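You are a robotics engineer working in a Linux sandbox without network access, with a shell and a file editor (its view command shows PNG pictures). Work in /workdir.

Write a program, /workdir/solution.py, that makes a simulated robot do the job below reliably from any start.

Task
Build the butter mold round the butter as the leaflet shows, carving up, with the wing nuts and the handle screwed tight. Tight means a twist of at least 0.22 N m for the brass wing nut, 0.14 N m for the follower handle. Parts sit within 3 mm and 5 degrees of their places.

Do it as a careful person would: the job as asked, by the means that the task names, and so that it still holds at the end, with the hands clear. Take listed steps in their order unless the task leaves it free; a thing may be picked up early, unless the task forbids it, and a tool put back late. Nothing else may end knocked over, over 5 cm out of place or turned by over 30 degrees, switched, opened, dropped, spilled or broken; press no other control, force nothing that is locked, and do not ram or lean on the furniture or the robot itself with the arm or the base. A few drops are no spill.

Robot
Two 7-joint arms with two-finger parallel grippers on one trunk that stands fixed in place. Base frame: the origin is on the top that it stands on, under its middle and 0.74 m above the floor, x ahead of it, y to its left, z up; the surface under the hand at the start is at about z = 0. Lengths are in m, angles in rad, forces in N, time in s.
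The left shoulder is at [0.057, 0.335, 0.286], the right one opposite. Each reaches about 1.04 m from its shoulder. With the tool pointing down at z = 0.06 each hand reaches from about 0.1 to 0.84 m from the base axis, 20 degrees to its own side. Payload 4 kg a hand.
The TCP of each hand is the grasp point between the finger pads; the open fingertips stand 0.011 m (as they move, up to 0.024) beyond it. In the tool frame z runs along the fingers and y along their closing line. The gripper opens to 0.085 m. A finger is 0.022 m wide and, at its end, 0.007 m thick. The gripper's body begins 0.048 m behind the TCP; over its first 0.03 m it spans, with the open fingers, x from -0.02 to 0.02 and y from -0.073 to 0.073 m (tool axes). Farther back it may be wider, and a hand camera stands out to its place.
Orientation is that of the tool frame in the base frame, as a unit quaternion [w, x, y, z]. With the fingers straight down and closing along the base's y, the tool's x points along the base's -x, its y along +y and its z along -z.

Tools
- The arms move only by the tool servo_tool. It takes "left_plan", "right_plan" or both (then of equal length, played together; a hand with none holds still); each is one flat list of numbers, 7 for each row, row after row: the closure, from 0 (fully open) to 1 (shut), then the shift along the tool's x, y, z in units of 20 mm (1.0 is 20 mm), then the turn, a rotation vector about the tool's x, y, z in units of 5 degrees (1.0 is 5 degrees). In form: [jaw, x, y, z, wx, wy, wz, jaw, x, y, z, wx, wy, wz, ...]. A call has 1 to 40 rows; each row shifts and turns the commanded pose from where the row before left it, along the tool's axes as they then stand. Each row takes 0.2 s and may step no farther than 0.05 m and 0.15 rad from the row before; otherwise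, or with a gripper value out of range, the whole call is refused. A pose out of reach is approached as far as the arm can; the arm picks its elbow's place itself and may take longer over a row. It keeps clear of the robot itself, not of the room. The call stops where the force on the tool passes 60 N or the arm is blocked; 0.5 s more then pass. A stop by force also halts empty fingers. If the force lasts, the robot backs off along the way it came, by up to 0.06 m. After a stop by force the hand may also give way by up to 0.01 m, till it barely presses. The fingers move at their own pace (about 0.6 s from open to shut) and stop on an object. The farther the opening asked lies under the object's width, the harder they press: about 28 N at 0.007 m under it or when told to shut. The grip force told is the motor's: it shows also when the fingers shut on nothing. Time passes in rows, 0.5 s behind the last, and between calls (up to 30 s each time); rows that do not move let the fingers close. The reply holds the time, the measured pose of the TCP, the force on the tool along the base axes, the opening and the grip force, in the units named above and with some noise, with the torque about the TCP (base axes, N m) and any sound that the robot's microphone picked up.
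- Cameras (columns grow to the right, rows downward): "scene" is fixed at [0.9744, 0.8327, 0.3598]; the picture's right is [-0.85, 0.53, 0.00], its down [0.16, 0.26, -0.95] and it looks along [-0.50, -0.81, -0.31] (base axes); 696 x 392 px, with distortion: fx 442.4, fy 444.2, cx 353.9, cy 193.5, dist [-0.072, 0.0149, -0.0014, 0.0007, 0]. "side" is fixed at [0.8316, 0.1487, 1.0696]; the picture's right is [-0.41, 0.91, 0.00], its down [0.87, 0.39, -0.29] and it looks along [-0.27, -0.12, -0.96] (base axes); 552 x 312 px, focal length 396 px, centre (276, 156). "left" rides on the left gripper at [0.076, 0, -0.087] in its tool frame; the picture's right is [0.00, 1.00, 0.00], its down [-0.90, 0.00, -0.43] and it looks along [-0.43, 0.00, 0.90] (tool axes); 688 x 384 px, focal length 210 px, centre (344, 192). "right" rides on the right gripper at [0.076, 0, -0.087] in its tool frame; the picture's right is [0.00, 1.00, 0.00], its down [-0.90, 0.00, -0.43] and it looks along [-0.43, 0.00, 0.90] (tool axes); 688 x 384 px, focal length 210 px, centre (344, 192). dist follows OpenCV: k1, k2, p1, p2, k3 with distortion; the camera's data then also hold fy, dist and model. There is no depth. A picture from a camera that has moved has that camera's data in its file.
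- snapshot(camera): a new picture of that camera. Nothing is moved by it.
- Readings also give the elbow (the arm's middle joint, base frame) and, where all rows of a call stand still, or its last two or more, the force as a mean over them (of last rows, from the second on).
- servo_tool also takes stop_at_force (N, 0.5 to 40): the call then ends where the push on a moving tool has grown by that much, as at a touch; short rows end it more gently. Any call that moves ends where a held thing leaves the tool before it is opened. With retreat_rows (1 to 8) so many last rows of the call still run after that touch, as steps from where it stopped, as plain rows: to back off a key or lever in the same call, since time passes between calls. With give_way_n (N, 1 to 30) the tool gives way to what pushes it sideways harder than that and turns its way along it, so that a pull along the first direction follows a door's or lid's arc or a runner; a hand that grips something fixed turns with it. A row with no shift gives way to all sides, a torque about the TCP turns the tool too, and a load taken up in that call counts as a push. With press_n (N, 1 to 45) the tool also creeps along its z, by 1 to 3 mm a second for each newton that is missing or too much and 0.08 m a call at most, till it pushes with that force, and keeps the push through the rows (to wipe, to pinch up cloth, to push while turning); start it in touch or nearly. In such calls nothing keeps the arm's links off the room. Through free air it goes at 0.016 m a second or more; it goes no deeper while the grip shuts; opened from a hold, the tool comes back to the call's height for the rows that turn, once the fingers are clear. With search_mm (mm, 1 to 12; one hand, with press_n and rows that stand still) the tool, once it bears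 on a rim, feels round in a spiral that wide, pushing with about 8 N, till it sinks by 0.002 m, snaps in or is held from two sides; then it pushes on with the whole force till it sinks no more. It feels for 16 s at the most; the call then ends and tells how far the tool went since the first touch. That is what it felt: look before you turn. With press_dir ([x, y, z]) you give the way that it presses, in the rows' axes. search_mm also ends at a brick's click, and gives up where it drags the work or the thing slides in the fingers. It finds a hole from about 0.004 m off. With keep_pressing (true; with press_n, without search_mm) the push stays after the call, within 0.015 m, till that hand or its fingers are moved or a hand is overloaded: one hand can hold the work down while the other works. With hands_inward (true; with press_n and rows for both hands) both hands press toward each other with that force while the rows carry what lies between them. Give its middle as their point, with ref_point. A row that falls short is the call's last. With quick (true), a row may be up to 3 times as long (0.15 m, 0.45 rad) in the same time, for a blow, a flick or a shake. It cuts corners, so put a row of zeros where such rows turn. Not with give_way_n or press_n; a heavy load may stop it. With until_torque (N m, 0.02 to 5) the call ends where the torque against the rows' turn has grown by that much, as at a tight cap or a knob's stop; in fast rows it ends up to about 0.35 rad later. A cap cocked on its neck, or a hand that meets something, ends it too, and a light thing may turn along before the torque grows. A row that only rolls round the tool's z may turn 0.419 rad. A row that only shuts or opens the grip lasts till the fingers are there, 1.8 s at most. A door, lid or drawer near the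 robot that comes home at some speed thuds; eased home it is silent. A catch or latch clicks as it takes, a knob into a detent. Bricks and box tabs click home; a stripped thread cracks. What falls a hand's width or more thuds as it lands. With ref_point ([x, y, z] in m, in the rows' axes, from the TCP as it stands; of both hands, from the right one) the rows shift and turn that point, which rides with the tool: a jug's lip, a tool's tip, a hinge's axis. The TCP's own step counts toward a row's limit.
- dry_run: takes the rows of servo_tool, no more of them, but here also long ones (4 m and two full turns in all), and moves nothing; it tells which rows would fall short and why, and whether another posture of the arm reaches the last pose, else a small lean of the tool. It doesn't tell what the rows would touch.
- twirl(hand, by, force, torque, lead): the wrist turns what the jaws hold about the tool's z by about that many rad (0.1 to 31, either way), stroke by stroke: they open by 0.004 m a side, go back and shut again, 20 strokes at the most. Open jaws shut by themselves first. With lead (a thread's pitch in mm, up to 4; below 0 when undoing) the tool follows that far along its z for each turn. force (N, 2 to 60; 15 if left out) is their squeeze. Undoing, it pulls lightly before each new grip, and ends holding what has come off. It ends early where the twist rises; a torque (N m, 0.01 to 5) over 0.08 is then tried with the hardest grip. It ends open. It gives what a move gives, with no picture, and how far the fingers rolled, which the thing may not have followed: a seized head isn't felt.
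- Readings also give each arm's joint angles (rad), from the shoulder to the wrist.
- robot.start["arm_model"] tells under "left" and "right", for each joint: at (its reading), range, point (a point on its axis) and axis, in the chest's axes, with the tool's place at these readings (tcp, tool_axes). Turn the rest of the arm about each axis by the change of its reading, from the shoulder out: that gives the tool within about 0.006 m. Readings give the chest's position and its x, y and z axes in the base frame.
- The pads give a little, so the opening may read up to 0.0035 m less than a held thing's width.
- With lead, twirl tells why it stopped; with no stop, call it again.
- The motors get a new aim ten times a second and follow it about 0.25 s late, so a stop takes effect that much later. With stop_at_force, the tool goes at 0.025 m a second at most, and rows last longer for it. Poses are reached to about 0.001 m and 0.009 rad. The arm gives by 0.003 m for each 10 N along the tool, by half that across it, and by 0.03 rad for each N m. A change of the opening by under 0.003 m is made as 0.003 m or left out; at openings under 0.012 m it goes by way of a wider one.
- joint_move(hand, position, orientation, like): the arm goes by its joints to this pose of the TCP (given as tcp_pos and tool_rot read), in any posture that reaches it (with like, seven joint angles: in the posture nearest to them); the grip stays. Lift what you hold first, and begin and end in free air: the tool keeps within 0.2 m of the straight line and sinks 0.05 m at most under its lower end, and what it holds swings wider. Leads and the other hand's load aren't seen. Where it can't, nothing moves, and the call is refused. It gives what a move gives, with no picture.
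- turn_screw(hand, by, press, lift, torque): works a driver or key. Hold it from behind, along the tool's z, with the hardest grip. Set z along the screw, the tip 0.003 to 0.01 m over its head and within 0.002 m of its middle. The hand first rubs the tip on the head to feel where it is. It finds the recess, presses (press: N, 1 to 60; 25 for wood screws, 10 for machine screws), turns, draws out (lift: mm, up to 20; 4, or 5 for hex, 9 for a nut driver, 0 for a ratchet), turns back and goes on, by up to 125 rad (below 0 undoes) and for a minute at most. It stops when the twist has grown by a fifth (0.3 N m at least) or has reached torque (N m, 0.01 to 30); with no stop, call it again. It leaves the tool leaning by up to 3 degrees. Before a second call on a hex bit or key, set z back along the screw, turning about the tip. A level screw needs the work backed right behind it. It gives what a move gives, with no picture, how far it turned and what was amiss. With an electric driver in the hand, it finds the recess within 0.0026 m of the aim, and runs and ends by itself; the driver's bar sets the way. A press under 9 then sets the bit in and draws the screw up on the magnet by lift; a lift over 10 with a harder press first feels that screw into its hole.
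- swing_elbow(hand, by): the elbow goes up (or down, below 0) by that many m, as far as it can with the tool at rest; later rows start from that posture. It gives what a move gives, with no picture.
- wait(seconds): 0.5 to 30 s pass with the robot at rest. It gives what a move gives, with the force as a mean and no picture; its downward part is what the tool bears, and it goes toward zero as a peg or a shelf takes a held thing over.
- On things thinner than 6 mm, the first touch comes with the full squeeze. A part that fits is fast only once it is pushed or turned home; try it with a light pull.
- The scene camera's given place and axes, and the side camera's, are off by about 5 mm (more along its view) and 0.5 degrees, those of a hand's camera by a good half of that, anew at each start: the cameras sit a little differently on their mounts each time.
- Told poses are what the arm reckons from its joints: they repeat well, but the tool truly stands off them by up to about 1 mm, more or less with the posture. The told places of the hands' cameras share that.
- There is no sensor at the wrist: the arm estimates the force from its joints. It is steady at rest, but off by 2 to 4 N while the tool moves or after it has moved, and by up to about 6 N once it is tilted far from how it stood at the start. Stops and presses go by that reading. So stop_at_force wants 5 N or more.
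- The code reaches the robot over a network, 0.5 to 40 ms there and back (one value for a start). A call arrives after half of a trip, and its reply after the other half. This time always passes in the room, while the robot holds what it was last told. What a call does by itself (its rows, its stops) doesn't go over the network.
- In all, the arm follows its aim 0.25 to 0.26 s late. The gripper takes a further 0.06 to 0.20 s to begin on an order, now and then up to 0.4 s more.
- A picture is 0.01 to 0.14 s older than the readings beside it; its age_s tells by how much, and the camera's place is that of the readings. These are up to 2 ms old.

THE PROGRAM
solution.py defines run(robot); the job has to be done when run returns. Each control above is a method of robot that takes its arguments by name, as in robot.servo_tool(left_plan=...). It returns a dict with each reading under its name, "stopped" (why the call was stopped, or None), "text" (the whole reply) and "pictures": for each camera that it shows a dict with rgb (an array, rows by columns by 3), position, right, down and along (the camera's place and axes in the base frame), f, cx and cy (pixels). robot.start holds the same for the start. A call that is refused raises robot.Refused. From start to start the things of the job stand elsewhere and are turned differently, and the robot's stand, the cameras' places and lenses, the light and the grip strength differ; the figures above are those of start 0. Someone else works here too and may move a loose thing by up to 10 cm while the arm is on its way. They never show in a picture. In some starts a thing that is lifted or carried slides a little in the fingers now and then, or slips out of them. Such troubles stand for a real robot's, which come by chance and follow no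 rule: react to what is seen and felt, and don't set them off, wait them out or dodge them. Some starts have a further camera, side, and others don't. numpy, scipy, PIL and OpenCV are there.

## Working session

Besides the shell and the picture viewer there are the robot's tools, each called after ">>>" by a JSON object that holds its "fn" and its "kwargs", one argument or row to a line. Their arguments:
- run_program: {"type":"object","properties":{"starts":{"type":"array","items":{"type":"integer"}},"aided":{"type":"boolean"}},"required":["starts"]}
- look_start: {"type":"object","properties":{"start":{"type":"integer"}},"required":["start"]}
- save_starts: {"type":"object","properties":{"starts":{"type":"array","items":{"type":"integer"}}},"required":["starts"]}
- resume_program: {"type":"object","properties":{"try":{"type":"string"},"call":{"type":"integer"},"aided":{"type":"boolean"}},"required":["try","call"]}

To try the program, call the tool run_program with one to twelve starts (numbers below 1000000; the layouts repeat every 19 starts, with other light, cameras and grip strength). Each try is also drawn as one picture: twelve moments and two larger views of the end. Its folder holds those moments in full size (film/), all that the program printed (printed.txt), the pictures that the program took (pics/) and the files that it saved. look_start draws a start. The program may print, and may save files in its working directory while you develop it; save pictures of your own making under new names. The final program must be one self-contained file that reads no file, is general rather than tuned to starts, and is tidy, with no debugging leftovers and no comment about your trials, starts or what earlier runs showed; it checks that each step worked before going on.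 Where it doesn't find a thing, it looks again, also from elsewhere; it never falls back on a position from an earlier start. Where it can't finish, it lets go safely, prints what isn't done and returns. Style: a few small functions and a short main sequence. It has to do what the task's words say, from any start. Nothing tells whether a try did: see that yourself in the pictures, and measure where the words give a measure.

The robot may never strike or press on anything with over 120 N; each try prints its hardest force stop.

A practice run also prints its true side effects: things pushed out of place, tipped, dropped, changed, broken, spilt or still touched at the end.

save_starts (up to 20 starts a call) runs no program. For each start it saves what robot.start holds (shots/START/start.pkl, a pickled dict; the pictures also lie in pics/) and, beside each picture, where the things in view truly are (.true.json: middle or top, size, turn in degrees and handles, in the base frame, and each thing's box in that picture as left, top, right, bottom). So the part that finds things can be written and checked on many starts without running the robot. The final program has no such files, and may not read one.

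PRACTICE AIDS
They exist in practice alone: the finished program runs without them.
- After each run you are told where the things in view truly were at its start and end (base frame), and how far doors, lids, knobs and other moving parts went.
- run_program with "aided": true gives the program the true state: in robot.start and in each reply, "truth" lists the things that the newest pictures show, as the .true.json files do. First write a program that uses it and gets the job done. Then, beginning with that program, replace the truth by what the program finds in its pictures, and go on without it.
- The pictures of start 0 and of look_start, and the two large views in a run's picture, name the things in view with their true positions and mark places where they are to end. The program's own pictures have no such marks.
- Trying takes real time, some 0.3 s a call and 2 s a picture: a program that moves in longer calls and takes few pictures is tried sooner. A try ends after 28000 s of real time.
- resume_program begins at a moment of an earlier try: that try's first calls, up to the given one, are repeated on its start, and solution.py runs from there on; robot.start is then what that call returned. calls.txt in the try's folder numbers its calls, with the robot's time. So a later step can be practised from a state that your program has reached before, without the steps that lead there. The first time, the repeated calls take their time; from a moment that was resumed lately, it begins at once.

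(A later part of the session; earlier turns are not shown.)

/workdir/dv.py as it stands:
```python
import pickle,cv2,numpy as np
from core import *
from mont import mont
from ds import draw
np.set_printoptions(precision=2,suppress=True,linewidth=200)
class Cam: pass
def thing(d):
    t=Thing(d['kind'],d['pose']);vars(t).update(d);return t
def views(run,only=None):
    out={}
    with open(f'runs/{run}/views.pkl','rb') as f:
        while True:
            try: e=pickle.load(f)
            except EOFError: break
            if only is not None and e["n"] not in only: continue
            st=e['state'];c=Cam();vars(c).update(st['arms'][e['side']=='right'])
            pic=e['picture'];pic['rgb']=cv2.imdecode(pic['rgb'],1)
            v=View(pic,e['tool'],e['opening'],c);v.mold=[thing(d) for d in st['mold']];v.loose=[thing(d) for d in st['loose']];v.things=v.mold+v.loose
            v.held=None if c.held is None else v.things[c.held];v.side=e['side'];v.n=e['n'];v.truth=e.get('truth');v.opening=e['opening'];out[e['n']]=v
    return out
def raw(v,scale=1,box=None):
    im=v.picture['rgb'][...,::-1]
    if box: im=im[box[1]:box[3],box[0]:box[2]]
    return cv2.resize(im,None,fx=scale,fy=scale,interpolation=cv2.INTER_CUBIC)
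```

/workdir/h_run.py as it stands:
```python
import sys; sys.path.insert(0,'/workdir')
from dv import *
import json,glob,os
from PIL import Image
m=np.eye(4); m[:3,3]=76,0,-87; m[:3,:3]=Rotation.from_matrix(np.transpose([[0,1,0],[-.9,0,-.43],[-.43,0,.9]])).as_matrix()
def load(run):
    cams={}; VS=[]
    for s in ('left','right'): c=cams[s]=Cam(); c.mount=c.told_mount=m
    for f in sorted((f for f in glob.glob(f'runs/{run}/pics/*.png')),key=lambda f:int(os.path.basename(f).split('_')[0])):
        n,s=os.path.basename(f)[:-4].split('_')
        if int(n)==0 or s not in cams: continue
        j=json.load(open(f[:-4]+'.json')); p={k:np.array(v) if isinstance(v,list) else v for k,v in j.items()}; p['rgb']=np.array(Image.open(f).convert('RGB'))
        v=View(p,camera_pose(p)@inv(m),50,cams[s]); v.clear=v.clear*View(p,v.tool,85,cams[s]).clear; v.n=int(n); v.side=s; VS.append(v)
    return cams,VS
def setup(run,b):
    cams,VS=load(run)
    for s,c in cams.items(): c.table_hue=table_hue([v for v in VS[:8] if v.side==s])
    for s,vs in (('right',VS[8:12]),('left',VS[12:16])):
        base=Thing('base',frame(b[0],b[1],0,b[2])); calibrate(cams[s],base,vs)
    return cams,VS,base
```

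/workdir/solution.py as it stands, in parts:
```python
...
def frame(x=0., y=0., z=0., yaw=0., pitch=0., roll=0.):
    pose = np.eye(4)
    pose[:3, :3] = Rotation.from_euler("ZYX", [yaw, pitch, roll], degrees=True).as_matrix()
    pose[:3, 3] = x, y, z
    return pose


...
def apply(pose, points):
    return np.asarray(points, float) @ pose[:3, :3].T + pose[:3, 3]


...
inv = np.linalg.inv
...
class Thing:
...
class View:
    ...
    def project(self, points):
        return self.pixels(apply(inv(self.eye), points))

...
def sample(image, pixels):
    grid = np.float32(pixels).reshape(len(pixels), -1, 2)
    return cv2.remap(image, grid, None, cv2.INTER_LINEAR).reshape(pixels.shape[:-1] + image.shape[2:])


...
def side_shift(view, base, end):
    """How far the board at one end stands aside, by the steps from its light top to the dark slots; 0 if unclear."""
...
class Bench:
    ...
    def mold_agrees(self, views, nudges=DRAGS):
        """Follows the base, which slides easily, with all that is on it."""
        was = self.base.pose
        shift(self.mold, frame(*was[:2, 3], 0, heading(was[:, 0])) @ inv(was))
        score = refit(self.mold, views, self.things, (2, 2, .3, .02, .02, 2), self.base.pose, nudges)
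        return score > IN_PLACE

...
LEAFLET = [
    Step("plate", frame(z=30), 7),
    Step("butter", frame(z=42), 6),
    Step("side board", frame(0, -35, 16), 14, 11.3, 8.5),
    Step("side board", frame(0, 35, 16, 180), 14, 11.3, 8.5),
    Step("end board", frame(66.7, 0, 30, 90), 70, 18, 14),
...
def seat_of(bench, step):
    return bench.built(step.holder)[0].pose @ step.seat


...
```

View /workdir/runs/047_start425/film.png

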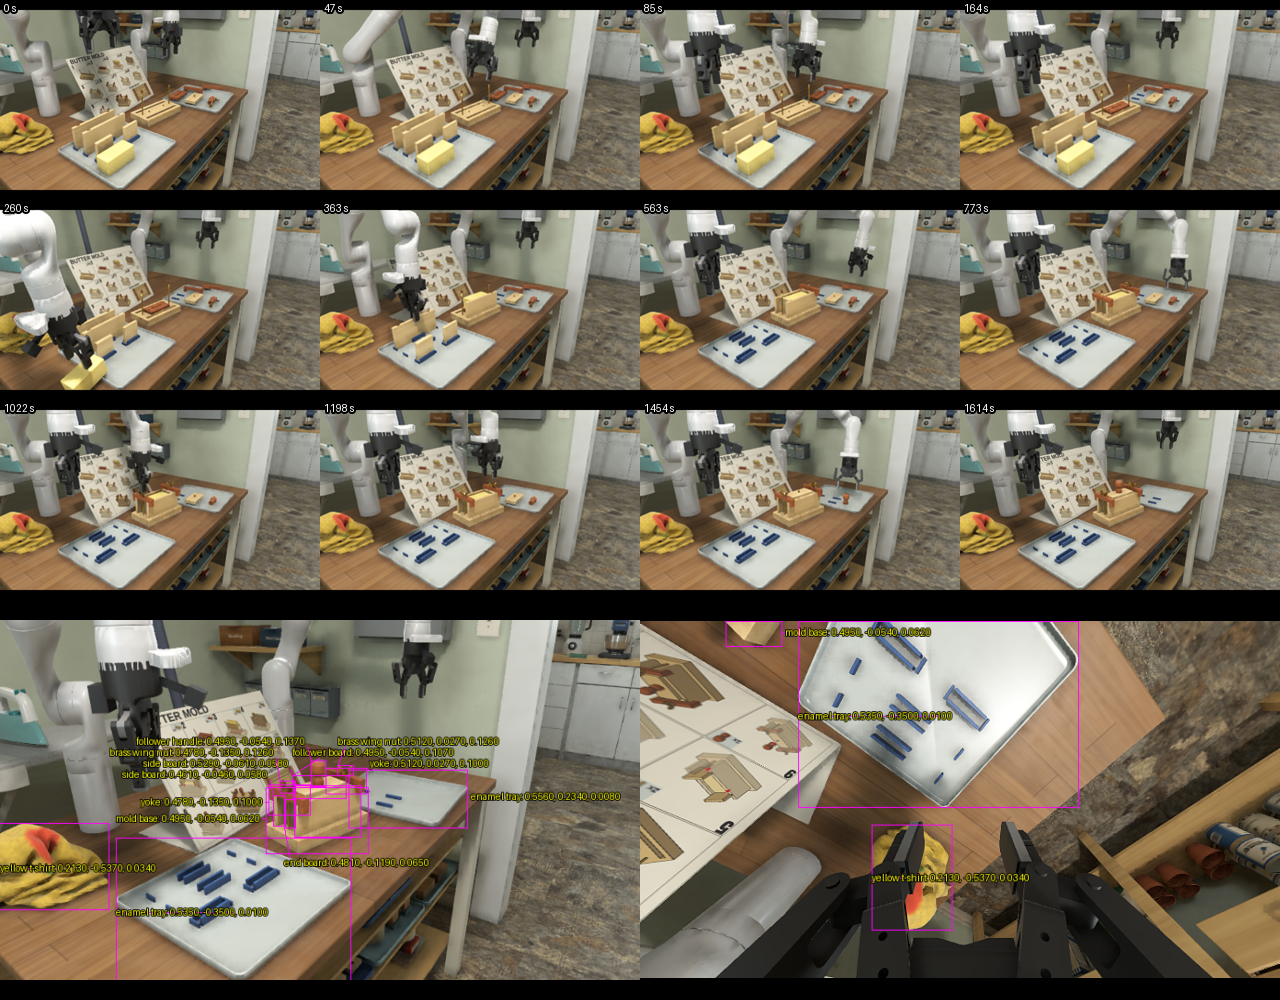

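```bash
cd /workdir; cat > /tmp/t.py <<'E'
from h_run import *
for k,b,e in [(424,(491,-12,44),(492,-13,44)),(425,(484,-59,-99),(495,-54,-102)),(427,(498,-28,-7),(499,-29,-7.5))]:
    cams,VS,base=setup(f'047_start{k}',b)
    for v in VS[-6:-4]:
        B=object.__new__(Bench); B.loose=[]; B.mold=[Thing('base',frame(e[0],e[1],0,e[2]))]
        for st in LEAFLET: B.mold.append(Thing(st.kind,seat_of(B,st)))
        end=np.sign((inv(B.base.pose)@v.tool)[0,3]); ok=B.mold_agrees([v]); s=np.arange(-5,5.1,.2)
        L=lambda y: sample(v.rgb,v.project(apply(B.base.pose,[[(end*x,y+d,100) for x in(67,69,71)] for d in s]))).mean((1,2))
        print(k,v.side,end,ok,round(side_shift(v,B.base,end),1),'contrast',round(float((L(-31.3)-L(-33.3)+L(31.3)-L(33.3)).max())))
E
OMP_NUM_THREADS=1 timeout 200 python - < /tmp/t.py; md5sum solution.py runs/047_start424/solution.py; grep -n "open(\|log(\|truth\|pickle" solution.py; grep -n "#" solution.py | grep -v "# ----" | cut -c1-150
```

```text
424 left 1.0 True 0.2 contrast 131
424 left -1.0 True 1.0 contrast 146
425 left -1.0 True 0.2 contrast 182
425 right 1.0 True -0.6 contrast 139
427 left -1.0 True 0.2 contrast 146
427 right 1.0 True 0.0 contrast 189
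af500bd44d0264d33b1babf1e9755804  solution.py
af500bd44d0264d33b1babf1e9755804  runs/047_start424/solution.py
153:# Each part has its origin in the middle of its underside, its length along x and its top toward z.
174:# The block by which a part can be held from any side: the height of its middle, and its half sizes.
447:# The ways in which each kind may rest: the pose at no turn, and the height at which its outline is sharpest.
536:        if kind == "wing nut":  # Anything broad of its colour is something else.
666:        half_hidden = kind == "wing nut" and pose[2, 2] > .9  # Its round hub may be all that was matched.
1038:        for limit in (2, np.inf):  # The sure ones claim their room first.
1352:    if thing.kind == "wing nut" and thing.pose[2, 2] < -.3:  # It rests on its wings, and first has to lie on its hub.
1626:        if height > step.entry - 1.5 and step.kind != "side board":  # Its fingers would follow it into the butter.
1657:    if step.kind == "end board":  # It has play in its slots, and may even leave one of them.
1667:    spot = apply(bench.base.pose, board.step.seat[:3, 3] * (.865, 1, 0))  # Clear of the yoke.
1671:    offs = frame(x, y, yaw=turn), frame(x, -y / 2, yaw=-turn / 4), frame(-1.6 * np.sign(x))  # The pads lag behind.
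1726:    ways = [[frame(*side * (y - way) * base[:3, 1]) @ middle for way in (0, abs(shift) + 1.6)]  # The pad lags behind.
1765:    if "board" in step.kind:  # It slides the last of its way by itself.
1825:    except Exception as trouble:  # Whatever went wrong, the hands are to let go and clear the table.
```

```bash
cd /workdir; md5sum solution.py; wc -l solution.py; python3 -m py_compile solution.py && echo compiled; ls -t | head -20
```

```text
af500bd44d0264d33b1babf1e9755804  solution.py
1831 solution.py
compiled
__pycache__
mon.log
runs
solution.py
core.py
h_run.py
x_405.py
x_rim.py
fin.py
t_stock2.py
lr.py
x_drop.py
dev.py
t_h3.py
t_h2.py
t_hunt.py
dv.py
ends.py
slips.py
```

```bash
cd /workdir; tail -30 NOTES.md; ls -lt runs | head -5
```

```text
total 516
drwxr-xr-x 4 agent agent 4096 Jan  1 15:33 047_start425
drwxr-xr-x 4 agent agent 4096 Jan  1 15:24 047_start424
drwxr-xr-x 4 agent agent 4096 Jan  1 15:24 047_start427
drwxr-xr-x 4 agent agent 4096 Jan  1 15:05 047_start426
```

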